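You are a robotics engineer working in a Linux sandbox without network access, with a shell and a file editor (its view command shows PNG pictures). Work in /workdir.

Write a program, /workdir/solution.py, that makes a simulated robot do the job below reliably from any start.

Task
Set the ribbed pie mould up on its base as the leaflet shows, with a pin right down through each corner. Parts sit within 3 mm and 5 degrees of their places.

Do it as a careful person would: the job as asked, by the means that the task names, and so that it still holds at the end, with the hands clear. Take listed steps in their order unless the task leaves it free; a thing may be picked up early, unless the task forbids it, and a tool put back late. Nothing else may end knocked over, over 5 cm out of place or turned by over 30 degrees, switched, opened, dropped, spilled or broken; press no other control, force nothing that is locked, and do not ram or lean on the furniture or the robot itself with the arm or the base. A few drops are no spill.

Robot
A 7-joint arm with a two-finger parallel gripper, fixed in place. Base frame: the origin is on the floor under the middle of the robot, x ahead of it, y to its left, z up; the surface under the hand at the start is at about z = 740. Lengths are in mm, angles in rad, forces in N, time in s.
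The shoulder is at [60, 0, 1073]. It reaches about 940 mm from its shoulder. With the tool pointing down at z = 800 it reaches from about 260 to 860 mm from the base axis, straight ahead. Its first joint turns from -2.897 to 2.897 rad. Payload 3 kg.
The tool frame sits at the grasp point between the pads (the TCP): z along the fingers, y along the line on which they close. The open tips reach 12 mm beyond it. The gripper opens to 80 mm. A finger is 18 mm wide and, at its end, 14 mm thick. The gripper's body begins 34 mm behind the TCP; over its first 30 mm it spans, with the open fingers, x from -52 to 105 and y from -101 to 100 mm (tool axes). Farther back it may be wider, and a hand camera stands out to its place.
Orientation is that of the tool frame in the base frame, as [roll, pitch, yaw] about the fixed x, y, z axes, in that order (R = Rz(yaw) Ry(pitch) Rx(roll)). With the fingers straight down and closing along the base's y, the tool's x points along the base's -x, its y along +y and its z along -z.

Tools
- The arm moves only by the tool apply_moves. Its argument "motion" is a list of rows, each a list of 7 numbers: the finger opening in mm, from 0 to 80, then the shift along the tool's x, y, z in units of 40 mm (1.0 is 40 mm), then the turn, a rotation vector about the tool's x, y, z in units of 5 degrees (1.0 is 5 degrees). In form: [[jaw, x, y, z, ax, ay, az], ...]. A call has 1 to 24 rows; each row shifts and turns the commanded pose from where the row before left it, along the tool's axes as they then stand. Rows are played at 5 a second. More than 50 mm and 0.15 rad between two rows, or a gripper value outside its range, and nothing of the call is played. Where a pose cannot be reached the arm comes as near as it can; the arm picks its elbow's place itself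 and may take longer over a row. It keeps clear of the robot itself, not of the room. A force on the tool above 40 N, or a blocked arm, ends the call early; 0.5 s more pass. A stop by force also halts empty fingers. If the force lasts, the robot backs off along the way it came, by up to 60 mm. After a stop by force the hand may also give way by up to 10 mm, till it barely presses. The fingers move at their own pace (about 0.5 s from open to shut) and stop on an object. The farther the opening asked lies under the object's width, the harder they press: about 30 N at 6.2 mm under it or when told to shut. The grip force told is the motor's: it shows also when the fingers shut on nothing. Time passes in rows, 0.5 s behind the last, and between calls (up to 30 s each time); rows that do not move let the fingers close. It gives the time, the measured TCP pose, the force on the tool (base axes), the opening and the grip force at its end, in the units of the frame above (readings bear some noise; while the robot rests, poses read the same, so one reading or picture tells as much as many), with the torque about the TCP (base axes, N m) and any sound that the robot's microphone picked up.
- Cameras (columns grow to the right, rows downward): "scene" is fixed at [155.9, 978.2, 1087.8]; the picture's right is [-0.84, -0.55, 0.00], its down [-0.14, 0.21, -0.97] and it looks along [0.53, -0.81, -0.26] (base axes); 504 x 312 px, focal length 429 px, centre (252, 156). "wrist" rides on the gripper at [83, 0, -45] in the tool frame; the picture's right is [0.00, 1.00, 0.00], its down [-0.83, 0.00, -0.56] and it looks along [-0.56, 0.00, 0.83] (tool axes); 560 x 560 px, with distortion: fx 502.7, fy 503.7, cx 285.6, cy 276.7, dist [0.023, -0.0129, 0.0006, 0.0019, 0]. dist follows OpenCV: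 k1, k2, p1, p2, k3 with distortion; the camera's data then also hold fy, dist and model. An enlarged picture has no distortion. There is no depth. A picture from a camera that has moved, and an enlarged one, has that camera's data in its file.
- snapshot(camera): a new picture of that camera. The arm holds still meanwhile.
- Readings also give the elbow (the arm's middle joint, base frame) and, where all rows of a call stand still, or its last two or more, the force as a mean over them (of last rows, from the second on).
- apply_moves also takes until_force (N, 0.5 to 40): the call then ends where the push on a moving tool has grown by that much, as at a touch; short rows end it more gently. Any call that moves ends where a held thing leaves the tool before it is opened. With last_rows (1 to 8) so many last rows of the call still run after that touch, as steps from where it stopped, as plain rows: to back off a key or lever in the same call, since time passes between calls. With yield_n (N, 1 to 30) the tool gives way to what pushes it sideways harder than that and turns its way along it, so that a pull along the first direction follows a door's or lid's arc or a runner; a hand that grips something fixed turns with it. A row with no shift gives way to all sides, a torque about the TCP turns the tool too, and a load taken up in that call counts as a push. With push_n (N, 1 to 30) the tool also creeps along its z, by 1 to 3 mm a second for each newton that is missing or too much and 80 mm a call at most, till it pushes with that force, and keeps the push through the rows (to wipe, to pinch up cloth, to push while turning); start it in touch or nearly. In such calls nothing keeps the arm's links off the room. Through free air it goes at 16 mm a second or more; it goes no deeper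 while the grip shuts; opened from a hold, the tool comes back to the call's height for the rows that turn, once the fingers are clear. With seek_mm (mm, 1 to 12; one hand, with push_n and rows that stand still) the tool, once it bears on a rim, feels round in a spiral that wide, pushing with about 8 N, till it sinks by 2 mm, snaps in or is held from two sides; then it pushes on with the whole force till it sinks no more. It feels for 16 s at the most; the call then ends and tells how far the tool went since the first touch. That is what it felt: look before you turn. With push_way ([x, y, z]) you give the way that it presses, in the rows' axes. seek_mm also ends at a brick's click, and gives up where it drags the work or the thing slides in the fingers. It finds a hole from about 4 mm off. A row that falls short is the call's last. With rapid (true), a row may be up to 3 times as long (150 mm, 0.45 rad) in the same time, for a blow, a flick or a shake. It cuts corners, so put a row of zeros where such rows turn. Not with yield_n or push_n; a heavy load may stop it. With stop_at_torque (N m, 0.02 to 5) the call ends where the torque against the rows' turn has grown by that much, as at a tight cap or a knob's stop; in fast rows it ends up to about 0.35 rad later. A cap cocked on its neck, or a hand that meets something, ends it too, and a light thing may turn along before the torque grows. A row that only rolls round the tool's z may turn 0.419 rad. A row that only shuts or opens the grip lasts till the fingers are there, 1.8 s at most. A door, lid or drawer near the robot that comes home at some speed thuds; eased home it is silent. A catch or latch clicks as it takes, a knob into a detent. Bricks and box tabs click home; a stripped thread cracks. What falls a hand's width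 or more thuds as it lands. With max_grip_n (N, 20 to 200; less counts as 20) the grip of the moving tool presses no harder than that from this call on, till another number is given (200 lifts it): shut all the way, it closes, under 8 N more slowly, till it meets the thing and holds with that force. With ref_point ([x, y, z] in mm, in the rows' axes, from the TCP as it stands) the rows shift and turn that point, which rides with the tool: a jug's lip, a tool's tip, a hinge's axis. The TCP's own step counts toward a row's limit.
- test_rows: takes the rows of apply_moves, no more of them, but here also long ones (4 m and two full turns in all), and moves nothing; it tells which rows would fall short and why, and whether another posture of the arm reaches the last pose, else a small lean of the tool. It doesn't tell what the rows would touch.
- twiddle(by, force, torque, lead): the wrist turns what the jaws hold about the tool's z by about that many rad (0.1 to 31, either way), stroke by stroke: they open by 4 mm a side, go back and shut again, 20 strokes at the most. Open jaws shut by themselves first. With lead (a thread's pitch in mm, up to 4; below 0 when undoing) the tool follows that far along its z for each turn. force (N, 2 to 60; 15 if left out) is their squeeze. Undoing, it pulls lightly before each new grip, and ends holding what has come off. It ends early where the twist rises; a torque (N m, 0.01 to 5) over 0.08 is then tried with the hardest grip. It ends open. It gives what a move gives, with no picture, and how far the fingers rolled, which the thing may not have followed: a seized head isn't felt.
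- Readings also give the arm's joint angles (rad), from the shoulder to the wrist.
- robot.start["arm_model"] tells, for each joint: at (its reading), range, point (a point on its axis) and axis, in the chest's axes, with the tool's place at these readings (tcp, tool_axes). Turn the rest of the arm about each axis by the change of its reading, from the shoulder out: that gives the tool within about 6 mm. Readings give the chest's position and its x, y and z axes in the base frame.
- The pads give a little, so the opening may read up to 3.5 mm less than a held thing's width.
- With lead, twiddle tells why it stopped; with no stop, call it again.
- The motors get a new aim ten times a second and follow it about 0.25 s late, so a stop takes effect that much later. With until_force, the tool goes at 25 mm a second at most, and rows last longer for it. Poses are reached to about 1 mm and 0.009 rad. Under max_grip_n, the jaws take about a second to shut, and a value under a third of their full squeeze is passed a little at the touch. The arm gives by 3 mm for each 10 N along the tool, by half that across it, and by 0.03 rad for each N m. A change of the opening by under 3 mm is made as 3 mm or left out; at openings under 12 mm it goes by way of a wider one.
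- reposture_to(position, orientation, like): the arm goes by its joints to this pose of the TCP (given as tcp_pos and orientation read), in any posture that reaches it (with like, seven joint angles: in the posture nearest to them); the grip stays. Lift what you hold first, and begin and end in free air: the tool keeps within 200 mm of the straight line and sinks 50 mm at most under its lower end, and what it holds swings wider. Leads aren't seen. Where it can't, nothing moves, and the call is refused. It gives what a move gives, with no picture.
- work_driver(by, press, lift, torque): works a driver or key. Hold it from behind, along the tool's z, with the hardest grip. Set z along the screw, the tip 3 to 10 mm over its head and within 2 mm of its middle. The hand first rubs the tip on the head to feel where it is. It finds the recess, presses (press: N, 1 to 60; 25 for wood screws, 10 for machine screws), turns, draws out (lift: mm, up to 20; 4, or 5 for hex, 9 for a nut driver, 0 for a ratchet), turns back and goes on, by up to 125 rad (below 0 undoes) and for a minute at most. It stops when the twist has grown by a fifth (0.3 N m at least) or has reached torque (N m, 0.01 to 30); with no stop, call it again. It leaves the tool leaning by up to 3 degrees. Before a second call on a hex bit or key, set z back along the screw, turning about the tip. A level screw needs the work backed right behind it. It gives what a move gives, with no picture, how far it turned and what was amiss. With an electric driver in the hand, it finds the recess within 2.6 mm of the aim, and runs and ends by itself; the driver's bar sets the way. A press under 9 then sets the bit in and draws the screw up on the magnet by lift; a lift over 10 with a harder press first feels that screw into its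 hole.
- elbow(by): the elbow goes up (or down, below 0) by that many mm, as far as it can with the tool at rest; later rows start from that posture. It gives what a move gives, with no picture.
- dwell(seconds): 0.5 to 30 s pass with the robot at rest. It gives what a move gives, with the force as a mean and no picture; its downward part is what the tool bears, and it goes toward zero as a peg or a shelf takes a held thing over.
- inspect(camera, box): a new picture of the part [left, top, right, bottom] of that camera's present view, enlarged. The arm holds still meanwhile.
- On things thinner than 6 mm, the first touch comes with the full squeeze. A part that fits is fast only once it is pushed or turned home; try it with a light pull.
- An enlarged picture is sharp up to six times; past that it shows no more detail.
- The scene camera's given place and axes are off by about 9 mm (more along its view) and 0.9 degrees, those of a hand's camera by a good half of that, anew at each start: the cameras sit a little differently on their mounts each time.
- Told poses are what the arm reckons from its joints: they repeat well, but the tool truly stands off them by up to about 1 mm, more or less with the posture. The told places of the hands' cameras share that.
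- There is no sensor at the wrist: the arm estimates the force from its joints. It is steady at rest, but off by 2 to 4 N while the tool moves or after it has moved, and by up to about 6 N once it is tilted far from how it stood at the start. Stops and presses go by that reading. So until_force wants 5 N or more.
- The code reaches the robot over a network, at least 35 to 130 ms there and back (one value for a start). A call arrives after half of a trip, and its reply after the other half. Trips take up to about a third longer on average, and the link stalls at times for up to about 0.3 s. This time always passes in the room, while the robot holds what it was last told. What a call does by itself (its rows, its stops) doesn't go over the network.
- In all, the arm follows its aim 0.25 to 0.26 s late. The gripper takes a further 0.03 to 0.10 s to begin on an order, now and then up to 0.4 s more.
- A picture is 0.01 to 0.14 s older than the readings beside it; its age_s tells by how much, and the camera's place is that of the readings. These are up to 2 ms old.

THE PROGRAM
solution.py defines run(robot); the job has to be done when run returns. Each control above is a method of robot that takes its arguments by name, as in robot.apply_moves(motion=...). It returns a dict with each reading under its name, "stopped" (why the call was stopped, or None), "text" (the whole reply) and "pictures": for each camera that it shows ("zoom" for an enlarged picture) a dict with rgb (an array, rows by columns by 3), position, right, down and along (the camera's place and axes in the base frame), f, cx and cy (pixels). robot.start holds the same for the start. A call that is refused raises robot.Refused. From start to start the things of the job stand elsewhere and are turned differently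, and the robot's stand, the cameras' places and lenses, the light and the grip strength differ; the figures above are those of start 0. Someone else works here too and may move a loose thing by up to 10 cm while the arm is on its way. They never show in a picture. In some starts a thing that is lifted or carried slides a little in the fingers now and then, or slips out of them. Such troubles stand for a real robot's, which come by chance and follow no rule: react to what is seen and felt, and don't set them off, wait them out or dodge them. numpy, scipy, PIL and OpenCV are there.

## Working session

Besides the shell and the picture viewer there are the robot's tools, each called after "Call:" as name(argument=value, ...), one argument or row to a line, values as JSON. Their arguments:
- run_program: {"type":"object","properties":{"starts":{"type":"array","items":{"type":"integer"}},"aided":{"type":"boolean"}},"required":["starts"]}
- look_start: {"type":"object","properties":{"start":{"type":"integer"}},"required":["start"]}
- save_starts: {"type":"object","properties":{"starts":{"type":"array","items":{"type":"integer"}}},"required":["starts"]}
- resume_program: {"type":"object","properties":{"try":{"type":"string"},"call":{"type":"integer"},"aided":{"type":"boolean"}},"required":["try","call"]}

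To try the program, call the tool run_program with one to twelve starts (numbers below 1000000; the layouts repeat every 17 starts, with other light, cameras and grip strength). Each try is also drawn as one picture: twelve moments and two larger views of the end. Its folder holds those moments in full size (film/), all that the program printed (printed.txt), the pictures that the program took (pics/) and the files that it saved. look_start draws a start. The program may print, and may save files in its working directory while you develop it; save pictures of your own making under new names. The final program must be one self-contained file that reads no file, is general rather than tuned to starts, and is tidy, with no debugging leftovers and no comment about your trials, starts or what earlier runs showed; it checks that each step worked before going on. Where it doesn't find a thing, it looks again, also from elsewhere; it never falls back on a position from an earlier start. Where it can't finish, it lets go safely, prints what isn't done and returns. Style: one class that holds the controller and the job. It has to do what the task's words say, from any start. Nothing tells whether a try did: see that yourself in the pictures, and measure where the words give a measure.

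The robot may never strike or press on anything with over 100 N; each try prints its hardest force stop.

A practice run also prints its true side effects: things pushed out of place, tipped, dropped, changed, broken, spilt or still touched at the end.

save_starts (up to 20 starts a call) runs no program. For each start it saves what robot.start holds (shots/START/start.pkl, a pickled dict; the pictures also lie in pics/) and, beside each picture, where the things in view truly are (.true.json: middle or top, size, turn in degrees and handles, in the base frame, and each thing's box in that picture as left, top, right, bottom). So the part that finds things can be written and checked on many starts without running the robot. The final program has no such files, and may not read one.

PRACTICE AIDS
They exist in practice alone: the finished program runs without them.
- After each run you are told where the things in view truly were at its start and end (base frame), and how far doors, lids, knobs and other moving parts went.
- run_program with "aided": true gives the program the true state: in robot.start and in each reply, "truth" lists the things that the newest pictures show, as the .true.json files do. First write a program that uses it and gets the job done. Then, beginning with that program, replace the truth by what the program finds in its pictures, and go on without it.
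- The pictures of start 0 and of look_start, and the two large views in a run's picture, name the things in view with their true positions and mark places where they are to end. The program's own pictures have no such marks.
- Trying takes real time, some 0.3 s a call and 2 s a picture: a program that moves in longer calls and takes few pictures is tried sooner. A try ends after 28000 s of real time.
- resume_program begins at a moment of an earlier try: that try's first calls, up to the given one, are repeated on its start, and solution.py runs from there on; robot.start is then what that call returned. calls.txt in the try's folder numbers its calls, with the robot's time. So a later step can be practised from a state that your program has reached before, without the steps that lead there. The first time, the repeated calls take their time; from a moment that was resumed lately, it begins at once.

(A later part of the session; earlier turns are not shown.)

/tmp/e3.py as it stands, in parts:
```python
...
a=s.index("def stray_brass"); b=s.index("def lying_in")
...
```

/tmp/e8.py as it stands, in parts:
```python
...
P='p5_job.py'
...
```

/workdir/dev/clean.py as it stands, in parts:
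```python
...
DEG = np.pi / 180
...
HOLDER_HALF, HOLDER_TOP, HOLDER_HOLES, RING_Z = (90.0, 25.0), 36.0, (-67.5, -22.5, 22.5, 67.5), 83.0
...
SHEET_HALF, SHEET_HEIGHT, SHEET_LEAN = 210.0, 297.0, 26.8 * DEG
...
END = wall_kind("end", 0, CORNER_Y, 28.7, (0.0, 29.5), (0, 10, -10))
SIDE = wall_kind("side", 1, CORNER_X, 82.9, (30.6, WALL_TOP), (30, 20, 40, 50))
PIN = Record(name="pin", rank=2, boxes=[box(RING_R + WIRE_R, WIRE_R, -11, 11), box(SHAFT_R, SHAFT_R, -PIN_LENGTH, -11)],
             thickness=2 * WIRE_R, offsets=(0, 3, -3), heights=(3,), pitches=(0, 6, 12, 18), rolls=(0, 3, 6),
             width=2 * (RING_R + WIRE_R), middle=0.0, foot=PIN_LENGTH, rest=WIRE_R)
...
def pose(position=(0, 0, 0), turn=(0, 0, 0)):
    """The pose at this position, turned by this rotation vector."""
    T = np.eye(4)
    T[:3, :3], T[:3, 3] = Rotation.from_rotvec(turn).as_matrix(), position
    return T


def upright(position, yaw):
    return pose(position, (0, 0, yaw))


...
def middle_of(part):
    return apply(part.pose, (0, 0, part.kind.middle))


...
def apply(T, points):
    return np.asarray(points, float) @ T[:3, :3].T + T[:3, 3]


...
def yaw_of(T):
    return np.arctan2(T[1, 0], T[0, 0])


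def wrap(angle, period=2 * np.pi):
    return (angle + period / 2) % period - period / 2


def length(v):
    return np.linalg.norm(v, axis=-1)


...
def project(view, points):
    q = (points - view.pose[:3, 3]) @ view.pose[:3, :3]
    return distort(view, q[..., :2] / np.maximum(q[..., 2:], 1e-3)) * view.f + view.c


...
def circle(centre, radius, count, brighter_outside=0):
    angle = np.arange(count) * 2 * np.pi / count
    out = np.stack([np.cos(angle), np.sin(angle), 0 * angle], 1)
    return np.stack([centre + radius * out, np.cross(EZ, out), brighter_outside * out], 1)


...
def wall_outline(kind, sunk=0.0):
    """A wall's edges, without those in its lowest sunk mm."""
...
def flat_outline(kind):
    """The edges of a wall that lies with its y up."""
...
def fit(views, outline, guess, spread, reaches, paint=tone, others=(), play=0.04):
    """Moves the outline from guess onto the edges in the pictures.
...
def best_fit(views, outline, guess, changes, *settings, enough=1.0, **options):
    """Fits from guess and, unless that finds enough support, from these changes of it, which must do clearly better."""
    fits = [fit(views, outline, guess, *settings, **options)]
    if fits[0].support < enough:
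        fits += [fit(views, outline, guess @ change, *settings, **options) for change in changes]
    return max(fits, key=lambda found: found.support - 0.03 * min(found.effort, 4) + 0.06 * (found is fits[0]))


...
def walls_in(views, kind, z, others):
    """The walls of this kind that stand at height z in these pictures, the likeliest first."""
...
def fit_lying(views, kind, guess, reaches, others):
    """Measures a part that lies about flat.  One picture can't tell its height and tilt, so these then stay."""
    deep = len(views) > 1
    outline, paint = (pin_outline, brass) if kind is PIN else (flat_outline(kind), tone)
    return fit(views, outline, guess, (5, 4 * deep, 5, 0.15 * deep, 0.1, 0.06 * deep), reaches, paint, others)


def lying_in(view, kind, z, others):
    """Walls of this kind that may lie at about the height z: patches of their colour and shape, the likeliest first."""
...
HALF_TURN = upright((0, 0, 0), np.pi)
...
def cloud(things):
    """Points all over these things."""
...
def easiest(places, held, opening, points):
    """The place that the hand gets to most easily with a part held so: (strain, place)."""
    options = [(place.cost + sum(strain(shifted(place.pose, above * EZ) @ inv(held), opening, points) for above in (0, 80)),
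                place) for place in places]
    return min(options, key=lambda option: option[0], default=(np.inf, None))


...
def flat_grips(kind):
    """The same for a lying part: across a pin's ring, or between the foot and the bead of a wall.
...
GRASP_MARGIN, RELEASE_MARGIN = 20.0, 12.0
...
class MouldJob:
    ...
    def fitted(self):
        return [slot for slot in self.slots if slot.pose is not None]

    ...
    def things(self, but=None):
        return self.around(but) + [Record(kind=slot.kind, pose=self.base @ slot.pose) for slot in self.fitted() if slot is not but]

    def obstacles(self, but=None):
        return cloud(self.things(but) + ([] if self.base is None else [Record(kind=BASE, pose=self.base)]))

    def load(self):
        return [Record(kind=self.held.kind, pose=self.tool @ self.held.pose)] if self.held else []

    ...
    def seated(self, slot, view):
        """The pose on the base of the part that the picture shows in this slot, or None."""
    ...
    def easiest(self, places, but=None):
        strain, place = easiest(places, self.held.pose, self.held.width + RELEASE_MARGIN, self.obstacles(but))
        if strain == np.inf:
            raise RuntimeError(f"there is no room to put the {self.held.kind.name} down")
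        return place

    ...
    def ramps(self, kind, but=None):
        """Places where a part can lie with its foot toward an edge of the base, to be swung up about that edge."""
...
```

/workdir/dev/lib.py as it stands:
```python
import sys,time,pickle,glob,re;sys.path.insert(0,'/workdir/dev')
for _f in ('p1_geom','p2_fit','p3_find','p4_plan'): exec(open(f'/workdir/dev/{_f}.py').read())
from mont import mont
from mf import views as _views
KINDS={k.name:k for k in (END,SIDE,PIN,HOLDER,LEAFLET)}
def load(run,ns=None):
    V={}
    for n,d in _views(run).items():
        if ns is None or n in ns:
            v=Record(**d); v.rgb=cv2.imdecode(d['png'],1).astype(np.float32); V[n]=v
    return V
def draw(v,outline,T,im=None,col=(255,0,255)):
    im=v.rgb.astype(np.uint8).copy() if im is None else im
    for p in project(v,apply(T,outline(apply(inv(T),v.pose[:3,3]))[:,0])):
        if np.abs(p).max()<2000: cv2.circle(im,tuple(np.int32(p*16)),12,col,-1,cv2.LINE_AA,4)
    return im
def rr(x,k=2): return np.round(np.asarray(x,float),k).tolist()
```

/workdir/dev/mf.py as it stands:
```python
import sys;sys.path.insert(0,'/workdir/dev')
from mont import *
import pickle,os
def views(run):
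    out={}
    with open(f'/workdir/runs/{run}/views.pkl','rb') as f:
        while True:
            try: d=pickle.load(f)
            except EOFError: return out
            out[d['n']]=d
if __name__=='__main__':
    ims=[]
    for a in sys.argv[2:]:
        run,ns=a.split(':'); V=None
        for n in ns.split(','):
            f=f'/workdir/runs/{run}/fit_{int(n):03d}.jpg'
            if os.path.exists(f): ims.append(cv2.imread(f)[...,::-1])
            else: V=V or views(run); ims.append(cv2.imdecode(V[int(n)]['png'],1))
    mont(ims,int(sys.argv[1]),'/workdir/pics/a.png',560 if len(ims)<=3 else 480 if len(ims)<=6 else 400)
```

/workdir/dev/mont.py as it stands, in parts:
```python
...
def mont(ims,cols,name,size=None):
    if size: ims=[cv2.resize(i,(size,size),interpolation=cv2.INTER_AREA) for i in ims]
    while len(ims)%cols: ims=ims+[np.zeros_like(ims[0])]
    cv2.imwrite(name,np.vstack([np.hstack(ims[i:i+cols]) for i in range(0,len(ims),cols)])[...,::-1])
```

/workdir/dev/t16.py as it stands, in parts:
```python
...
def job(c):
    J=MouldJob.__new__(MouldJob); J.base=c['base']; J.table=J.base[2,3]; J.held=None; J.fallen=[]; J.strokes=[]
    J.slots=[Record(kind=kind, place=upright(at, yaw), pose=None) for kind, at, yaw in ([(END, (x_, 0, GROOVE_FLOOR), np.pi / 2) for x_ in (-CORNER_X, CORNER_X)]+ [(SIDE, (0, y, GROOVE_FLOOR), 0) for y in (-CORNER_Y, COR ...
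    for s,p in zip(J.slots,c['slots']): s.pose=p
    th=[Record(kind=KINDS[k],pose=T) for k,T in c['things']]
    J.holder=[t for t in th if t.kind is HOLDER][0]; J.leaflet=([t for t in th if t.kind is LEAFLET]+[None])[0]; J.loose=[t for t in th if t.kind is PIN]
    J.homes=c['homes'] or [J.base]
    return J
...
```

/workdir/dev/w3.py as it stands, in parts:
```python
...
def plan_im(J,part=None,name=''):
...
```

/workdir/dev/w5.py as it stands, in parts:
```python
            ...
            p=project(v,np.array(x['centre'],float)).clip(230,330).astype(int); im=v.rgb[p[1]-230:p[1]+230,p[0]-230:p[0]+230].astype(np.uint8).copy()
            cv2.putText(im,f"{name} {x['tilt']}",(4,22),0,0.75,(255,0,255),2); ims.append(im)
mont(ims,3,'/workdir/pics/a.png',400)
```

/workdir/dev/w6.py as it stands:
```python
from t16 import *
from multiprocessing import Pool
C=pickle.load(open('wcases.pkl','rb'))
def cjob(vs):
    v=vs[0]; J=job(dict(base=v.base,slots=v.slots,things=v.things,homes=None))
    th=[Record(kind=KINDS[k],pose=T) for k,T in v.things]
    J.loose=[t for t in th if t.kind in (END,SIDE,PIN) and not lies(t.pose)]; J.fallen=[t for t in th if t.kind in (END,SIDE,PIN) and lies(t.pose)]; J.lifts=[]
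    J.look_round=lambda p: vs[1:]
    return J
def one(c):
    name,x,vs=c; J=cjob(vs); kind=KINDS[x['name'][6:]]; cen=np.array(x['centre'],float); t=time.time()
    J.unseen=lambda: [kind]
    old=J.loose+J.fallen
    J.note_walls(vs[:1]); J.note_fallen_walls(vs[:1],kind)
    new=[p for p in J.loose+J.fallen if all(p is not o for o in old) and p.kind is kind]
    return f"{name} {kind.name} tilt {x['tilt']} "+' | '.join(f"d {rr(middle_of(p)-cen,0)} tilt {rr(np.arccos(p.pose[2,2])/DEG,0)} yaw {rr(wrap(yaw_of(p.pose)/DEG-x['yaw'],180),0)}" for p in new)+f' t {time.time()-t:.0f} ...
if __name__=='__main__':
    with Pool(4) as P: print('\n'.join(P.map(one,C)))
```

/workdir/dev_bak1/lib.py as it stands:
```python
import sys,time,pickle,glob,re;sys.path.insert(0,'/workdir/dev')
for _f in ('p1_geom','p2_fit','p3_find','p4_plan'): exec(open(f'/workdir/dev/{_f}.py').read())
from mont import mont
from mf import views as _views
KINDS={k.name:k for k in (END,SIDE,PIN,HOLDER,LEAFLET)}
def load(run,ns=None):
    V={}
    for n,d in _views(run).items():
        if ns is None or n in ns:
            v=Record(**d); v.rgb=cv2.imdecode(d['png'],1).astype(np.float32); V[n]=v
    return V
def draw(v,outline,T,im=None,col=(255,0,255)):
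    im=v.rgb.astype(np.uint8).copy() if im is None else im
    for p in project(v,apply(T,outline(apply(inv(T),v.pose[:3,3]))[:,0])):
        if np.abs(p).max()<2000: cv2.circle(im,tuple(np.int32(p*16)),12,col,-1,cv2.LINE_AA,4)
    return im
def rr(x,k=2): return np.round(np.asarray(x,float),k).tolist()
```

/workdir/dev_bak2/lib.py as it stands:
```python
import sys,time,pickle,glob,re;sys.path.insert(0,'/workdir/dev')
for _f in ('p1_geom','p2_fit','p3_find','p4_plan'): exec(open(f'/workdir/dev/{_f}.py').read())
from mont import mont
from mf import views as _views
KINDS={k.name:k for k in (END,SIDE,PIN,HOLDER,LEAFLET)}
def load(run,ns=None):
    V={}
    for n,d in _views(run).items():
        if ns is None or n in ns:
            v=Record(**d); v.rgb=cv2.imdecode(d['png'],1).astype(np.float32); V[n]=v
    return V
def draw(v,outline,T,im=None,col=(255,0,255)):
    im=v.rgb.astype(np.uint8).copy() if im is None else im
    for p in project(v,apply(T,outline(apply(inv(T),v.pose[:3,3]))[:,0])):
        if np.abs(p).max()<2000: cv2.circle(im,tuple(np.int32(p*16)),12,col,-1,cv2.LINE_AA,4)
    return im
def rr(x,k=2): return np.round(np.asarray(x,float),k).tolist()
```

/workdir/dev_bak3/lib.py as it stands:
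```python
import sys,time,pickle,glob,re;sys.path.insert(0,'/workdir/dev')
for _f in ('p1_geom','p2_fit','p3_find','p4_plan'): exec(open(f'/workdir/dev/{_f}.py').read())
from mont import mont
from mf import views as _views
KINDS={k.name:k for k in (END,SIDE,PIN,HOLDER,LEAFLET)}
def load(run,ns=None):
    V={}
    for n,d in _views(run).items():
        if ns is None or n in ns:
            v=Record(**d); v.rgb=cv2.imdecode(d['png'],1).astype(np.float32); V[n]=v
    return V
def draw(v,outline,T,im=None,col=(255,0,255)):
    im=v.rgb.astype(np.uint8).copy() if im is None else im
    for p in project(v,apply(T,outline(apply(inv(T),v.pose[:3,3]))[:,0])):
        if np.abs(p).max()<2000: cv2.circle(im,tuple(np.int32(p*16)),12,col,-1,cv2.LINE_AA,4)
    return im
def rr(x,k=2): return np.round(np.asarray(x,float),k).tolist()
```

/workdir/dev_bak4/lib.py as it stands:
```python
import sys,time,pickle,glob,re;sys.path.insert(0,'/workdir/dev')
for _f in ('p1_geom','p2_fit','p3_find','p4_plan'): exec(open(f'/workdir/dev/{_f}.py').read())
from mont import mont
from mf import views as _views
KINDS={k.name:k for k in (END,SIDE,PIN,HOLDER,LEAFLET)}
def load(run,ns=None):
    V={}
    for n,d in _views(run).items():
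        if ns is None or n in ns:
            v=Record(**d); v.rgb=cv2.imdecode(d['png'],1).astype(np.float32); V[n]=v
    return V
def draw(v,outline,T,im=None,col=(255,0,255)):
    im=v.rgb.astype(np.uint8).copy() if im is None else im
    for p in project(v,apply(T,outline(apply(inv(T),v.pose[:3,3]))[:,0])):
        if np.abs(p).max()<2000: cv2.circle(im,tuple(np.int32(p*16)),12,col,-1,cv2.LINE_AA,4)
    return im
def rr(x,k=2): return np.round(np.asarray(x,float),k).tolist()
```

```bash
cd /workdir/dev && cat > w7.py <<'E'
from w6 import *
ims=[]
for name,x,vs in C:
    if name not in sys.argv[1:]: continue
    J=cjob(vs); kind=KINDS[x['name'][6:]]; cen=np.array(x['centre'],float); v=vs[0]
    G=lying_in(v,kind,J.table,J.things()); im=v.rgb.astype(np.uint8).copy()
    print(name,[(rr(middle_of(g)-cen,0),rr(wrap(yaw_of(g.pose)/DEG-x['yaw']),0),rr(g.likeness),rr(fit_lying([v],kind,g.pose,(6,3,1.5,1),J.things()).support)) for g in G])
    for g in G[:1]: draw(v,flat_outline(kind),g.pose,im)
    for t in J.things():
        if t.kind in (END,SIDE):
            for p in project(v,cloud([t])[1:]):
                if np.abs(p).max()<2000: cv2.circle(im,tuple(np.int32(p)),1,(0,255,0),-1)
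    cv2.putText(im,f"{name} {x['tilt']}",(4,22),0,0.75,(255,0,255),2); ims.append(im)
mont(ims,3,'/workdir/pics/a.png',480)
E
python w7.py 17/37 18/45 21/61 30/135 31/73 31/55
```

```text
17/37 [([3.0, 2.0, -5.0], -1.0, 0.94, 0.36), ([-1.0, -10.0, -5.0], -1.0, 0.68, 0.29), ([-1.0, -2.0, -5.0], -0.0, 0.68, 0.13), ([8.0, -4.0, -5.0], 3.0, 0.67, 0.06), ([3.0, -7.0, -5.0], -0.0, 0.67, 0.18), ([6.0, 8.0, -5.0], 0.0, 0.62, 0.1)]
18/45 [([-37.0, -37.0, -16.0], 1.0, 0.62, 0.2), ([-30.0, -31.0, -16.0], -1.0, 0.61, 0.33), ([-18.0, -6.0, -16.0], 2.0, 0.38, 0.04)]
21/61 [([76.0, -109.0, -5.0], 2.0, 0.95, 0.39), ([76.0, -123.0, -5.0], -2.0, 0.81, 0.35), ([-2.0, -12.0, -5.0], 1.0, 0.53, 0.22), ([-2.0, -12.0, -5.0], -1.0, 0.53, 0.25), ([28.0, -46.0, -5.0], 2.0, 0.45, 0.21), ([-17.0, -39.0, -5.0], -2.0, 0.43, 0.05)]
30/135 [([1.0, 2.0, -0.0], -2.0, 0.97, 0.66), ([12.0, -5.0, -0.0], -0.0, 0.82, 0.37), ([-102.0, -149.0, -0.0], -1.0, 0.39, 0.06), ([-95.0, -160.0, -0.0], -1.0, 0.36, 0.04)]
31/55 [([3.0, 6.0, -15.0], -0.0, 0.53, 0.45), ([-0.0, 21.0, -15.0], 1.0, 0.49, 0.07), ([-32.0, 31.0, -15.0], -2.0, 0.49, 0.17), ([1.0, -11.0, -15.0], -2.0, 0.44, 0.1), ([3.0, -18.0, -15.0], -2.0, 0.39, 0.04), ([1.0, -65.0, -15.0], 2.0, 0.38, 0.06)]
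31/73 [([8.0, -60.0, -15.0], 3.0, 0.45, 0.11), ([-52.0, -66.0, -15.0], 3.0, 0.45, 0.06), ([-40.0, -58.0, -15.0], -1.0, 0.44, 0.19), ([5.0, -78.0, -15.0], -2.0, 0.37, 0.06), ([-3.0, -73.0, -15.0], 2.0, 0.37, 0.04)]
```

View /workdir/pics/a.png

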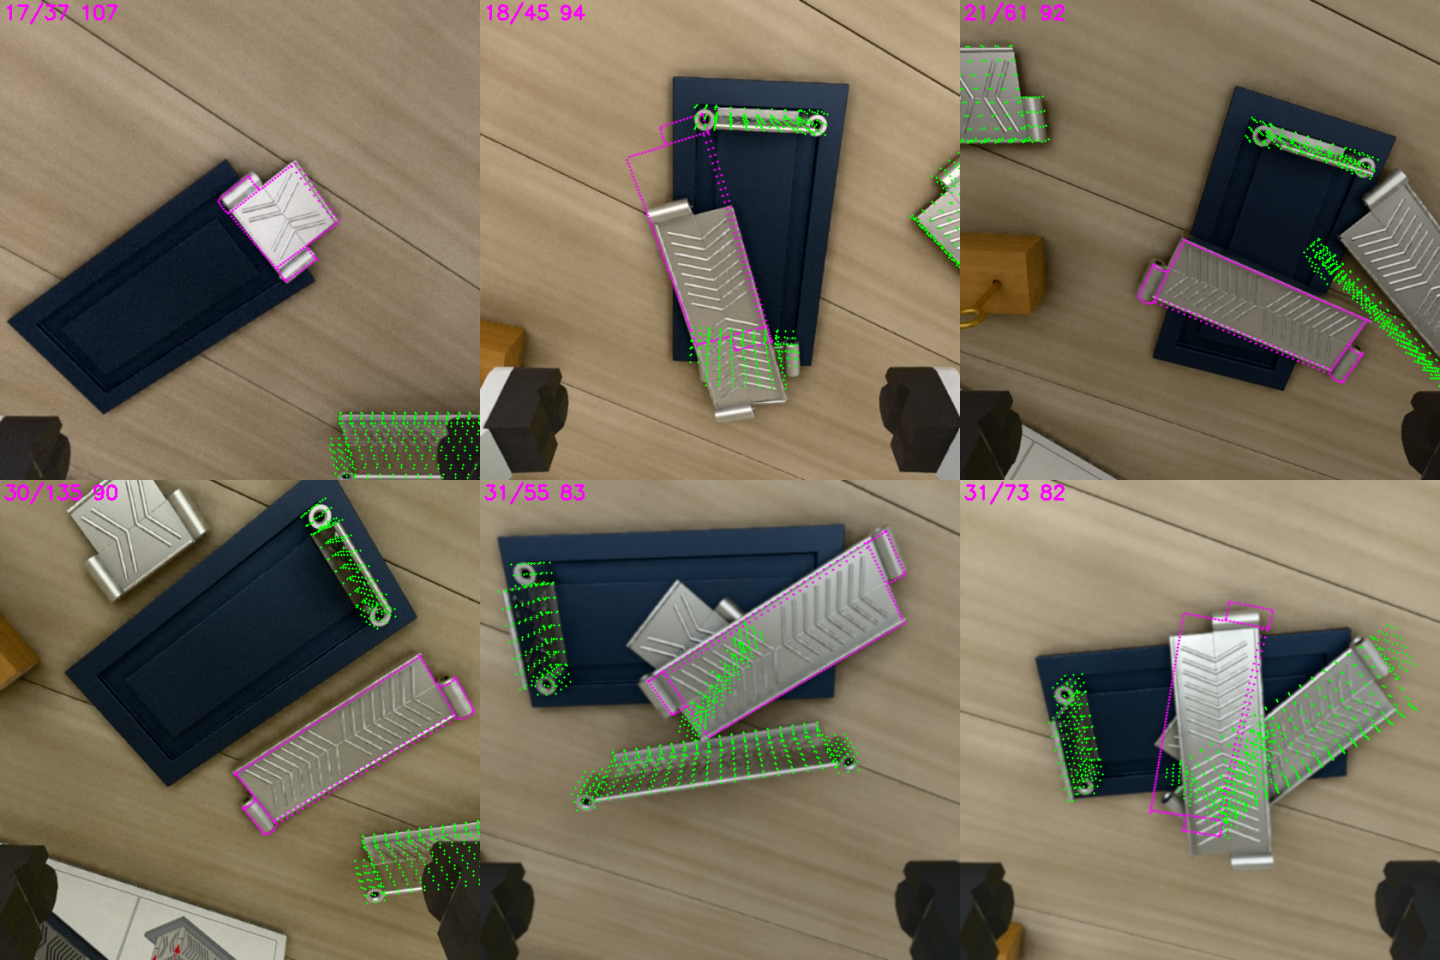

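```bash
cd /workdir/dev && cat > w8.py <<'E'
from w6 import *
def clean(vs):
    J=cjob(vs); J.fallen=[]; J.loose=[p for p in J.loose if p.kind is PIN]
    for s in J.fitted():
        if all(J.seated(s,v) is None for v in vs[:2]): s.pose=None
    return J
def about(point,turn): return pose(point,turn)@pose(-np.asarray(point,float))
def one(c):
    name,x,vs=c; J=clean(vs); kind=KINDS[x['name'][6:]]; cen=np.array(x['centre'],float); t=time.time(); out=[]
    def say(tag,f): 
        m=apply(f.pose,(0,0,kind.middle)); out.append(f"{tag} d {rr(m-cen,0)} tilt {rr(np.arccos(f.pose[2,2])/DEG,0)} yaw {rr(wrap(yaw_of(f.pose)/DEG-x['yaw'],180),0)} sup {f.support:.2f}")
    if x['tilt']<45:
        for h in (0,5.5,14):
            for w in walls_in(vs[:1],kind,J.table+h,[J.holder]):
                if length(middle_of(w)-cen)<40:
                    ch=[pose((0,0,z),(0,p*DEG,0)) for z in (-6,0,6) for p in (-4,0,4)]
                    say(f'h{h} lk{w.likeness:.2f}',best_fit(vs[1:],wall_outline(kind),w.pose,ch,(4,4,4,0.06,0.05,0.03),(5,3,1.5,0.8,0.5),others=J.things()))
    else:
        G=[(fit_lying(vs[:1],kind,g.pose,(6,3,1.5,1),J.things()),g) for g in lying_in(vs[0],kind,J.table,J.things())]
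        for rough,g in sorted(G,key=lambda p:-p[0].support*p[1].likeness)[:3]:
            if length(middle_of(g)-cen)>60: out.append(f'other {rough.support:.2f} {g.likeness:.2f}'); continue
            ch=[pose((0,z,0))@about((0,0,kind.middle),(a*DEG,0,0)) for z in (0,8,16) for a in (0,16,-16,32,-32)]
            say(f'r{rough.support:.2f} lk{g.likeness:.2f}',best_fit(vs[1:],flat_outline(kind),rough.pose,ch,(5,4,5,0.15,0.1,0.06),(8,4,2,1,0.6),others=J.things(),enough=0.6))
    return f"{name} {kind.name} tilt {x['tilt']} t {time.time()-t:.0f}\n    "+'\n    '.join(out)
if __name__=='__main__':
    with Pool(2) as P: print('\n'.join(P.map(one,C)))
E
time python w8.py
```

```text
17/37 end tilt 107 t 3
    r0.36 lk0.94 d [1.0, -0.0, 0.0] tilt 107.0 yaw 0.0 sup 0.52
    r0.29 lk0.68 d [-1.0, -8.0, -6.0] tilt 74.0 yaw 1.0 sup 0.25
    r0.18 lk0.67 d [0.0, -1.0, -4.0] tilt 88.0 yaw -90.0 sup 0.30
18/37 side tilt 90 t 3
    r0.60 lk0.94 d [0.0, -0.0, 0.0] tilt 88.0 yaw -0.0 sup 0.51
    r0.37 lk0.81 d [-4.0, -10.0, 9.0] tilt 62.0 yaw -0.0 sup 0.29
18/45 side tilt 94 t 4
    r0.46 lk0.78 d [-1.0, 0.0, -1.0] tilt 96.0 yaw 0.0 sup 0.52
    r0.29 lk0.74 d [9.0, 10.0, -1.0] tilt 79.0 yaw 0.0 sup 0.45
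    r0.06 lk0.44 d [29.0, 26.0, -15.0] tilt 86.0 yaw -21.0 sup 0.08
19/22 end tilt 91 t 3
    r0.57 lk0.96 d [2.0, 0.0, 1.0] tilt 90.0 yaw -0.0 sup 0.53
    r0.40 lk0.68 d [11.0, -10.0, -0.0] tilt 78.0 yaw 0.0 sup 0.29
    r0.18 lk0.68 d [2.0, -0.0, 5.0] tilt 92.0 yaw -90.0 sup 0.30
19/50 side tilt 58 t 3
    r0.48 lk0.71 d [14.0, 0.0, 0.0] tilt 110.0 yaw 0.0 sup 0.37
    r0.38 lk0.80 d [0.0, 1.0, 1.0] tilt 59.0 yaw 0.0 sup 0.70
    r0.08 lk0.44 d [35.0, 3.0, -22.0] tilt 91.0 yaw -16.0 sup 0.09
19/58 side tilt 90 t 3
    r0.56 lk0.96 d [0.0, 1.0, 2.0] tilt 88.0 yaw -1.0 sup 0.52
    r0.23 lk0.82 d [-4.0, -9.0, 0.0] tilt 91.0 yaw -1.0 sup 0.34
21/35 end tilt 91 t 3
    r0.63 lk0.96 d [-0.0, 0.0, 0.0] tilt 89.0 yaw 0.0 sup 0.60
    r0.29 lk0.68 d [8.0, -12.0, -2.0] tilt 83.0 yaw -0.0 sup 0.30
    r0.17 lk0.68 d [3.0, -0.0, 0.0] tilt 88.0 yaw 89.0 sup 0.30
21/43 side tilt 4 t 1
    h0 lk0.55 d [-0.0, 1.0, 0.0] tilt 3.0 yaw -0.0 sup 0.68
21/61 side tilt 92 t 1
    other 0.39 0.95
    other 0.33 0.81
    r0.23 lk0.53 d [0.0, 0.0, 0.0] tilt 78.0 yaw -0.0 sup 0.49
30/135 side tilt 90 t 3
    r0.66 lk0.97 d [-0.0, 1.0, -1.0] tilt 90.0 yaw -0.0 sup 0.44
    r0.37 lk0.82 d [11.0, -8.0, -1.0] tilt 85.0 yaw -1.0 sup 0.41
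    other 0.06 0.39
31/55 side tilt 83 t 4
    r0.43 lk0.66 d [1.0, 1.0, -1.0] tilt 85.0 yaw -1.0 sup 0.56
    r0.18 lk0.58 d [-10.0, 9.0, -1.0] tilt 84.0 yaw -0.0 sup 0.29
    r0.05 lk0.42 d [7.0, -22.0, -14.0] tilt 94.0 yaw -41.0 sup 0.06
31/73 side tilt 82 t 4
    r0.34 lk0.56 d [2.0, 1.0, 3.0] tilt 75.0 yaw 1.0 sup 0.29
    r0.14 lk0.50 d [-9.0, 11.0, -9.0] tilt 84.0 yaw 5.0 sup 0.13
    r0.15 lk0.48 d [5.0, -51.0, -6.0] tilt 85.0 yaw 50.0 sup 0.18
34/51 side tilt 94 t 3
    r0.46 lk0.94 d [0.0, -1.0, 0.0] tilt 94.0 yaw 0.0 sup 0.56
    r0.18 lk0.81 d [-9.0, 10.0, -2.0] tilt 80.0 yaw 0.0 sup 0.39
35/44 side tilt 4 t 0
    
36/32 end tilt 90 t 3
    r0.34 lk0.96 d [0.0, 0.0, 0.0] tilt 88.0 yaw 0.0 sup 0.49
    r0.34 lk0.66 d [2.0, 14.0, 2.0] tilt 84.0 yaw -1.0 sup 0.34
    r0.10 lk0.66 d [1.0, -4.0, 1.0] tilt 85.0 yaw 84.0 sup 0.25
36/40 end tilt 102 t 1
    other 0.49 0.96
    r0.37 lk0.88 d [-0.0, -0.0, -0.0] tilt 99.0 yaw -0.0 sup 0.49
    other 0.35 0.66
36/58 side tilt 95 t 3
    r0.54 lk0.92 d [0.0, -1.0, 1.0] tilt 95.0 yaw 0.0 sup 0.49
    r0.19 lk0.79 d [-13.0, 2.0, -0.0] tilt 79.0 yaw -0.0 sup 0.36
    other 0.20 0.55
36/66 side tilt 90 t 3
    other 0.65 0.92
    r0.52 lk0.93 d [1.0, 1.0, 0.0] tilt 90.0 yaw 0.0 sup 0.58
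    r0.42 lk0.82 d [2.0, 15.0, -0.0] tilt 79.0 yaw 0.0 sup 0.40
38/52 side tilt 5 t 2
    h0 lk0.51 d [0.0, 1.0, 0.0] tilt 4.0 yaw 0.0 sup 0.71
    h5.5 lk0.50 d [-3.0, 4.0, -2.0] tilt 3.0 yaw -3.0 sup 0.32
38/60 side tilt 90 t 2
    r0.65 lk0.94 d [1.0, 1.0, -0.0] tilt 88.0 yaw 0.0 sup 0.54
    r0.33 lk0.80 d [5.0, -12.0, -1.0] tilt 84.0 yaw 0.0 sup 0.41
40/36 side tilt 90 t 2
    r0.41 lk0.92 d [-1.0, -1.0, -0.0] tilt 90.0 yaw -0.0 sup 0.56
    r0.19 lk0.80 d [-5.0, 12.0, 0.0] tilt 79.0 yaw -0.0 sup 0.48
real	0m28.859s
user	0m53.567s
sys	0m0.981s
```

```bash
cd /workdir/dev && cat > w9.py <<'E'
from w8 import *
ims=[]
for name,x,vs in C:
    if name not in sys.argv[1:]: continue
    J=clean(vs); kind=KINDS[x['name'][6:]]; cen=np.array(x['centre'],float)
    g=[g for g in lying_in(vs[0],kind,J.table,J.things()) if length(middle_of(g)-cen)<40][0]
    ch=[pose((0,z,0))@about((0,0,kind.middle),(a*DEG,0,0)) for z in (0,8,16) for a in (0,16,-16)]
    f=best_fit(vs[1:],flat_outline(kind),g.pose,ch,(5,4,5,0.15,0.1,0.06),(8,4,2,1,0.6),others=J.things(),enough=0.6); print(name,f.support)
    for v in vs[1:]:
        h=fit([v],flat_outline(kind),f.pose,(0.01,)*3+(0,0,0),(0.6,),others=J.things())
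        S=2.5 if kind is END else 1.3; im=cv2.resize(v.rgb.astype(np.uint8),None,fx=S,fy=S,interpolation=cv2.INTER_CUBIC)
        for p,k in zip((project(v,apply(h.pose,h.points))+0.5)*S-0.5,h.hits): cv2.circle(im,tuple(np.int32(p*16)),14,(0,255,0) if k>0.4 else (255,0,255),-1,cv2.LINE_AA,4)
        p=(project(v,cen)*S).clip(250,im.shape[0]-250).astype(int); ims.append(im[p[1]-250:p[1]+250,p[0]-250:p[0]+250])
mont(ims,3,'/workdir/pics/a.png',500)
E
python w9.py 19/22 30/135
```

```text
19/22 0.5284756464590349
30/135 0.4448842063950657
```

View /workdir/pics/a.png

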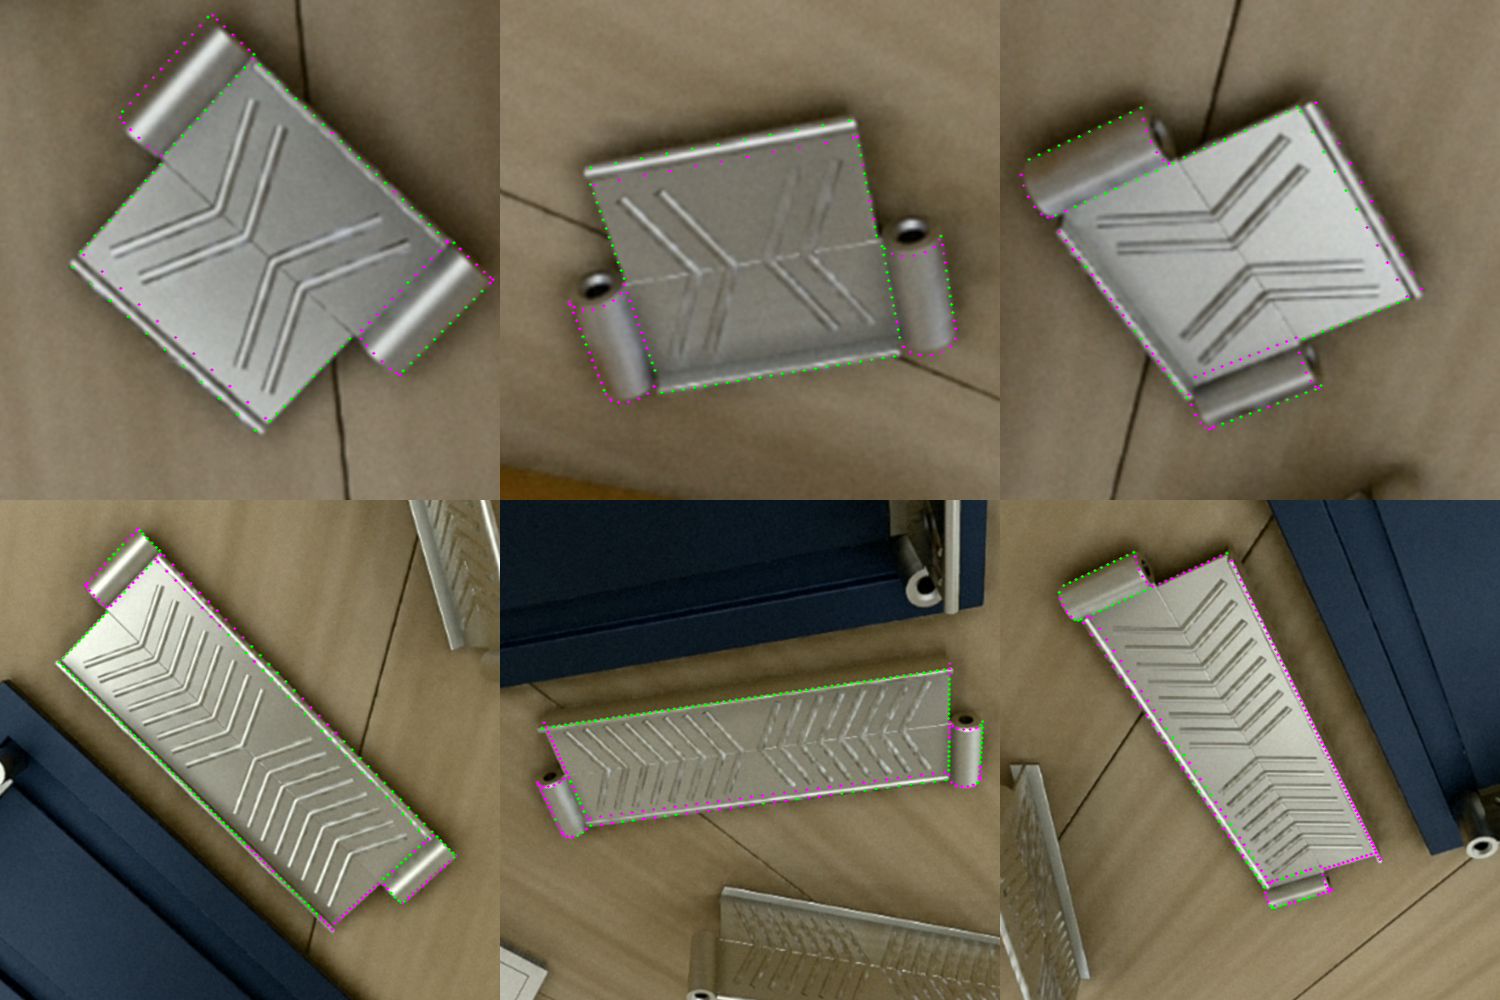

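```bash
cd /workdir/dev && cat > w10.py <<'E'
from w8 import *
def fit_lying(views, kind, guess, reaches, others, changes=()):
    deep = len(views) > 1
    return best_fit(views, flat_outline(kind), guess, changes, (5, 4 * deep, 5, 0.15 * deep, 0.1, 0.06 * deep), reaches, others=others, play=0.3, enough=0.75)
def one(c):
    name,x,vs=c; J=clean(vs); cen=np.array(x['centre'],float); t=time.time(); out=[]
    for kind in (END,SIDE):
        G=sorted([g for v in vs[1:] for g in lying_in(v,kind,J.table,J.things())[:2] if length(middle_of(g)-cen)<70],key=lambda g:-g.likeness)[:4]
        ch=[pose((0,z,kind.middle),(a*DEG,0,0))@pose((0,0,-kind.middle)) for z in (0,8,16) for a in (0,16,-16,32,-32)]
        row=[]
        for g in G:
            f=fit_lying(vs[1:],kind,g.pose,(8,4,2,1,0.8),J.things(),ch); m=apply(f.pose,(0,0,kind.middle))
            ok=kind.name in x['name'] and length(m-cen)<4 and abs(np.arccos(f.pose[2,2])/DEG-x['tilt'])<6
            row.append(f"{'*' if ok else ''}{g.likeness:.2f}/{f.support:.2f}")
        out.append(kind.name+' '+' '.join(row))
    return f"{name} {x['name'][6:]} {x['tilt']} t{time.time()-t:.0f}: "+' | '.join(out)
if __name__=='__main__':
    with Pool(2) as P: print('\n'.join(P.map(one,C)))
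E
time python w10.py
```

```text
17/37 end 107 t10: end *0.96/0.74 *0.82/0.73 *0.69/0.50 0.68/0.36 | side 0.42/0.17 0.42/0.23 0.42/0.21 0.42/0.22
18/37 side 90 t11: end 0.75/0.51 0.75/0.52 0.74/0.51 0.73/0.52 | side *0.93/0.69 *0.93/0.69 *0.93/0.69 0.81/0.49
18/45 side 94 t9: end 0.69/0.35 0.59/0.26 0.55/0.38 | side 0.76/0.26 0.71/0.31 0.62/0.56 0.62/0.59
19/22 end 91 t8: end *0.96/0.72 *0.93/0.72 *0.85/0.72 0.71/0.17 | side 0.40/0.27 0.40/0.26
19/50 side 58 t9: end 0.60/0.37 0.54/0.32 0.52/0.27 0.52/0.46 | side 0.67/0.50 0.66/0.46 0.63/0.41 0.62/0.44
19/58 side 90 t9: end 0.76/0.51 0.75/0.51 0.75/0.52 0.72/0.50 | side *0.98/0.72 *0.98/0.72 *0.96/0.72 0.83/0.54
21/35 end 91 t7: end *0.97/0.76 *0.96/0.77 *0.83/0.77 0.70/0.11 | side 0.39/0.20 0.39/0.22 0.39/0.23 0.39/0.26
21/43 side 4 t3: end  | side 
21/61 side 92 t6: end 0.76/0.51 0.75/0.50 | side *0.91/0.76 *0.84/0.76 0.80/0.54 0.77/0.57
30/135 side 90 t10: end 0.76/0.58 0.75/0.55 0.73/0.50 0.72/0.55 | side *0.97/0.73 *0.96/0.74 *0.94/0.73 0.83/0.50
31/55 side 83 t10: end 0.69/0.51 0.64/0.39 0.63/0.43 0.57/0.28 | side *0.67/0.69 *0.61/0.68 0.59/0.47 *0.58/0.69
31/73 side 82 t9: end 0.65/0.41 0.55/0.12 0.55/0.51 | side 0.54/0.25 0.52/0.22 0.50/0.41 0.48/0.30
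34/51 side 94 t9: end 0.75/0.50 0.74/0.49 0.71/0.55 0.70/0.49 | side *0.93/0.71 *0.91/0.71 *0.90/0.71 0.79/0.56
35/44 side 4 t3: end  | side 0.38/0.24
36/32 end 90 t8: end *0.89/0.69 *0.89/0.70 *0.77/0.69 0.67/0.10 | side 0.52/0.48 0.51/0.43 0.51/0.46 0.51/0.42
36/40 end 102 t7: end *0.92/0.74 *0.83/0.74 *0.81/0.73 0.67/0.35 | side 0.47/0.22 0.46/0.18
36/58 side 95 t9: end 0.73/0.50 0.73/0.49 0.72/0.48 | side *0.93/0.70 *0.89/0.68 *0.87/0.70 0.81/0.48
36/66 side 90 t6: end 0.77/0.48 0.72/0.50 0.66/0.49 0.63/0.48 | side *0.95/0.79 *0.93/0.79 0.84/0.53 *0.82/0.79
38/52 side 5 t3: end  | side 
38/60 side 90 t7: end 0.75/0.53 0.74/0.55 0.73/0.56 0.72/0.54 | side *0.97/0.76 *0.96/0.76 *0.94/0.75 0.82/0.55
40/36 side 90 t9: end 0.74/0.56 0.74/0.48 0.74/0.56 0.74/0.56 | side *0.93/0.62 *0.93/0.59 *0.89/0.66 0.80/0.47
real	1m24.048s
user	2m43.594s
sys	0m1.293s
```

```bash
cd /workdir && ls shots | tr '\n' ' '; ls dev | tr '\n' ' '; cat shots/0/pics/000_scene.true.json 2>/dev/null | head -c 1500; ls shots/0 shots/0/pics
```

```text
0 1 10 108 11 12 13 14 15 16 17 18 19 2 21 23 3 30 31 34 35 36 38 4 40 47 48 5 55 57 6 7 72 74 8 9 91 cal0.npy cal0.py clean.py collect.py data.py dims.py dims2.py explore_base.py fing.py landings.pkl lib.py meas.py mf.py mont.py mounts.pkl names.py p1_geom.py p2_fit.py p3_find.py p4_plan.py p5_job.py p9_dev.py rk.py slips.py sub.py t1.py t10.py t11.py t12.py t13.py t14.py t15.py t16.py t17.py t2.py t3.py t4.py t5.py t6.py t7.py t8.py t9.py tr.py vis0.py w1.py w10.py w2.py w3.py w4.py w5.py w6.py w7.py w8.py w9.py wcases.pkl x1.py x2.py x3.py x4.py x5.py x6.py x7.py {"time_s": 0.0, "things": [{"name": "mould base", "centre": [560.0, 241.0, 744.0], "size": [230.0, 120.0, 8.0], "yaw": -21.0, "tilt": 0, "foot_top_z": [740.0, 748.0], "box": [226, 193, 342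, 245]}, {"name": "mould end", "centre": [440.0, 73.0, 771.0], "size": [85.0, 13.0, 62.0], "yaw": -92.0, "tilt": 0, "foot_top_z": [740.0, 802.0], "box": [354, 174, 373, 210]}, {"name": "mould side", "centre": [533.0, 512.0, 771.0], "size": [193.0, 13.0, 62.0], "yaw": -56.0, "tilt": 0, "foot_top_z": [740.0, 802.0], "box": [199, 217, 217, 312]}, {"name": "mould end", "centre": [580.0, 19.0, 771.0], "size": [85.0, 13.0, 62.0], "yaw": -94.0, "tilt": 0, "foot_top_z": [740.0, 802.0], "box": [307, 160, 326, 191]}, {"name": "mould side", "centre": [705.0, 503.0, 771.0], "size": [193.0, 13.0, 62.0], "yaw": -89.0, "tilt": 0, "foot_top_z": [740.0, 802.0], "box": [84, 200, 173, 271]}, {"name": "brass ring pin", "centre": [675.0, 61.0, 790.0], "size": [22.0, 5.0, 88.0], "yaw": -77.0, "tilt": 1, "foot_top_z": [746.0, 834.0], "box": [274, 149, 277, 172]}, {"name": "brass ring pin", "centre": [686.0, 18.0, 790.0], "size": [22.0, 5.0, 88.0], "yaw": -77.0, "tilt": 2, "foot_top_z": [746.0, 834.0], "box": [278, 145, 282, 167]}, {"name": "brass ring pin", "centre": [695.0, -26.0, 790.0], "size": [22.0, 5.0, 88.0], "yaw": -77.0, "tilt": 1, "foot_top_z": [746.0, 834.0], "box": [283, 142, 287, 163]}, {"name": "brass ring pin", "centre": [706.0, -70.0, 790.0], "size": [22.0, 5.0, 88.0], "yaw": -77.0, "tilt": 2, "fooshots/0:
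pics
start.pkl

shots/0/pics:
000_scene.json
000_scene.png
000_scene.true.json
000_wrist.json
000_wrist.png
000_wrist.true.json
```

```bash
cd /workdir/dev && cat > lay.py <<'E'
# the 17 layouts as offline jobs
from w3 import *
import json
def layout(k,stage=0):
    th=[]
    for s in (k,k+17,k+34):
        for cam in ('scene','wrist'):
            try: L=json.load(open(f'/workdir/shots/{s}/pics/000_{cam}.true.json'))['things']
            except FileNotFoundError: continue
            for x in L:
                if all(x['name']!=o['name'] or length(np.array(x['centre'])-o['centre'])>15 for o in th): th.append(x)
    g=lambda n:[x for x in th if n in x['name']]
    P=lambda x:upright((*x['centre'][:2],740),x['yaw']*DEG)
    things=[('pin holder',P(g('holder')[0]))]+[('pin',things_) for things_ in [P(g('holder')[0])@pose((x,0,RING_Z)) for x in HOLDER_HOLES]]
    lf=g('leaflet')
    if lf:
        T=P(lf[0]); T=T if T[0,1]>0 else T@HALF_TURN; things.append(('leaflet',T@pose((0,-67,0),(-SHEET_LEAN,0,0))))
    walls=[Record(kind=END,pose=P(x)) for x in g('mould end')]+[Record(kind=SIDE,pose=P(x)) for x in g('mould side')]
    J=job(dict(base=P(g('mould base')[0]),slots=[None]*8,things=things,homes=[w.pose for w in walls])); J.lifts=[]
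    for s in J.slots[:stage]: s.pose=s.place
    J.loose+=walls[stage+1:]
    return J,walls
if __name__=='__main__':
    for k in range(17):
        row=[]
        for stage in range(4):
            J,walls=layout(k,stage); kind=END if stage<2 else SIDE; R=J.ramps(kind); pts=J.obstacles()
            c=[easiest(R,g.held,kind.width+RELEASE_MARGIN,pts)[0] for g in flat_grips(kind) if g.cost<1.5]
            row.append(f'{len(R)}:{min(c):.0f}/{np.mean(np.isfinite(c)):.1f}')
        print(k,len(walls),J.leaflet is not None,row)
E
python lay.py
```

```text
Traceback (most recent call last):
  File "/workdir/dev/lay.py", line 27, in <module>
    J,walls=layout(k,stage); kind=END if stage<2 else SIDE; R=J.ramps(kind); pts=J.obstacles()
            ~~~~~~^^^^^^^^^
  File "/workdir/dev/lay.py", line 14, in layout
    things=[('pin holder',P(g('holder')[0]))]+[('pin',things_) for things_ in [P(g('holder')[0])@pose((x,0,RING_Z)) for x in HOLDER_HOLES]]
                            ~~~~~~~~~~~^^^
IndexError: list index out of range
```

```bash
cd /workdir/dev && cat > mklay.py <<'E'
from lib import *
import os
L={}
for run in sorted(os.listdir('/workdir/runs'),reverse=True):
    m=re.match(r'\d+_start(\d+)$',run)
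    if not m or int(m[1])%17 in L or not os.path.exists(f'/workdir/runs/{run}/views.pkl'): continue
    for n,d in _views(run).items():
        th=d.get('things') or []
        if sum(k in('end','side') for k,_ in th)==4 and any(k=='pin holder' for k,_ in th):
            L[int(m[1])%17]=dict(base=d['base'],things=th); break
print(sorted(L)); pickle.dump(L,open('layouts.pkl','wb'))
E
python mklay.py
python - <<'E'
s=open('/workdir/dev/lay.py').read()
i=s.index('def layout'); j=s.index("    for s in J.slots[:stage]")
s=s[:i]+'''LAY=pickle.load(open('/workdir/dev/layouts.pkl','rb'))
def layout(k,stage=0):
    c=LAY[k]; walls=[Record(kind=KINDS[n],pose=T) for kind in ('end','side') for n,T in c['things'] if n==kind]
    J=job(dict(base=c['base'],slots=[None]*8,things=c['things'],homes=[w.pose for w in walls])); J.lifts=[]
'''+s[j:]
open('/workdir/dev/lay.py','w').write(s.replace('for k in range(17)','for k in sorted(LAY)'))
E
python lay.py
```

```text
Traceback (most recent call last):
  File "/workdir/dev/mklay.py", line 7, in <module>
    for n,d in _views(run).items():
               ^^^^^^
NameError: name '_views' is not defined
Traceback (most recent call last):
  File "/workdir/dev/lay.py", line 4, in <module>
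    LAY=pickle.load(open('/workdir/dev/layouts.pkl','rb'))
                    ~~~~^^^^^^^^^^^^^^^^^^^^^^^^^^^^^^^^^
FileNotFoundError: [Errno 2] No such file or directory: '/workdir/dev/layouts.pkl'
```

```bash
cd /workdir/dev && sed -i 's/^import os/import os\nfrom mf import views as _views/' mklay.py && python mklay.py && python lay.py
```

```text
[0, 1, 2, 3, 4, 5, 6, 7, 8, 9, 10, 11, 12, 13, 14]
0 4 True ['8:1/1.0', '12:0/1.0', '10:0/1.0', '10:0/1.0']
1 4 True ['7:6/1.0', '2:2/0.8', '12:2/1.0', '12:3/1.0']
2 4 True ['4:9/0.5', '4:9/0.5', '4:11/0.5', '4:11/0.5']
3 4 True ['8:5/1.0', '12:0/1.0', '10:0/1.0', '10:0/1.0']
4 4 True ['6:10/0.5', '0:inf/0.0', '4:14/0.6', '2:15/0.6']
5 4 True ['15:4/1.0', '13:4/1.0', '12:4/1.0', '12:4/1.0']
6 4 True ['13:4/1.0', '6:10/1.0', '12:4/1.0', '12:5/1.0']
7 4 True ['5:5/1.0', '5:5/1.0', '12:1/1.0', '12:1/1.0']
8 4 True ['3:1/0.8', '2:1/0.5', '4:1/0.5', '4:1/0.5']
9 4 True ['12:7/1.0', '12:7/1.0', '12:7/1.0', '12:7/1.0']
10 4 True ['6:4/1.0', '0:inf/0.0', '6:7/1.0', '6:9/1.0']
11 4 True ['12:2/1.0', '8:1/1.0', '16:1/1.0', '12:3/1.0']
12 4 True ['6:8/0.5', '12:0/1.0', '10:0/1.0', '10:0/1.0']
13 4 True ['5:2/1.0', '8:0/1.0', '10:0/1.0', '10:0/1.0']
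14 4 True ['14:1/1.0', '10:2/1.0', '18:1/1.0', '18:1/1.0']
```

```bash
cd /workdir/dev && cat > w11.py <<'E'
from lay import *
ims=[]
for k,st in ((4,0),(4,1),(10,1),(2,1),(8,1),(1,1)):
    J,w=layout(k,st); im=plan_im(J,None,f'{k}/{st}')
    for r in J.ramps(END): cv2.circle(im,tuple(px(r.pose[None,:3,3])[0]),2,(0,0,255),-1)
    ims.append(im)
cv2.imwrite('/workdir/pics/a.png',np.vstack([np.hstack(ims[:3]),np.hstack(ims[3:])])[...,::-1])
E
python w11.py
```

```text
(no output)
```

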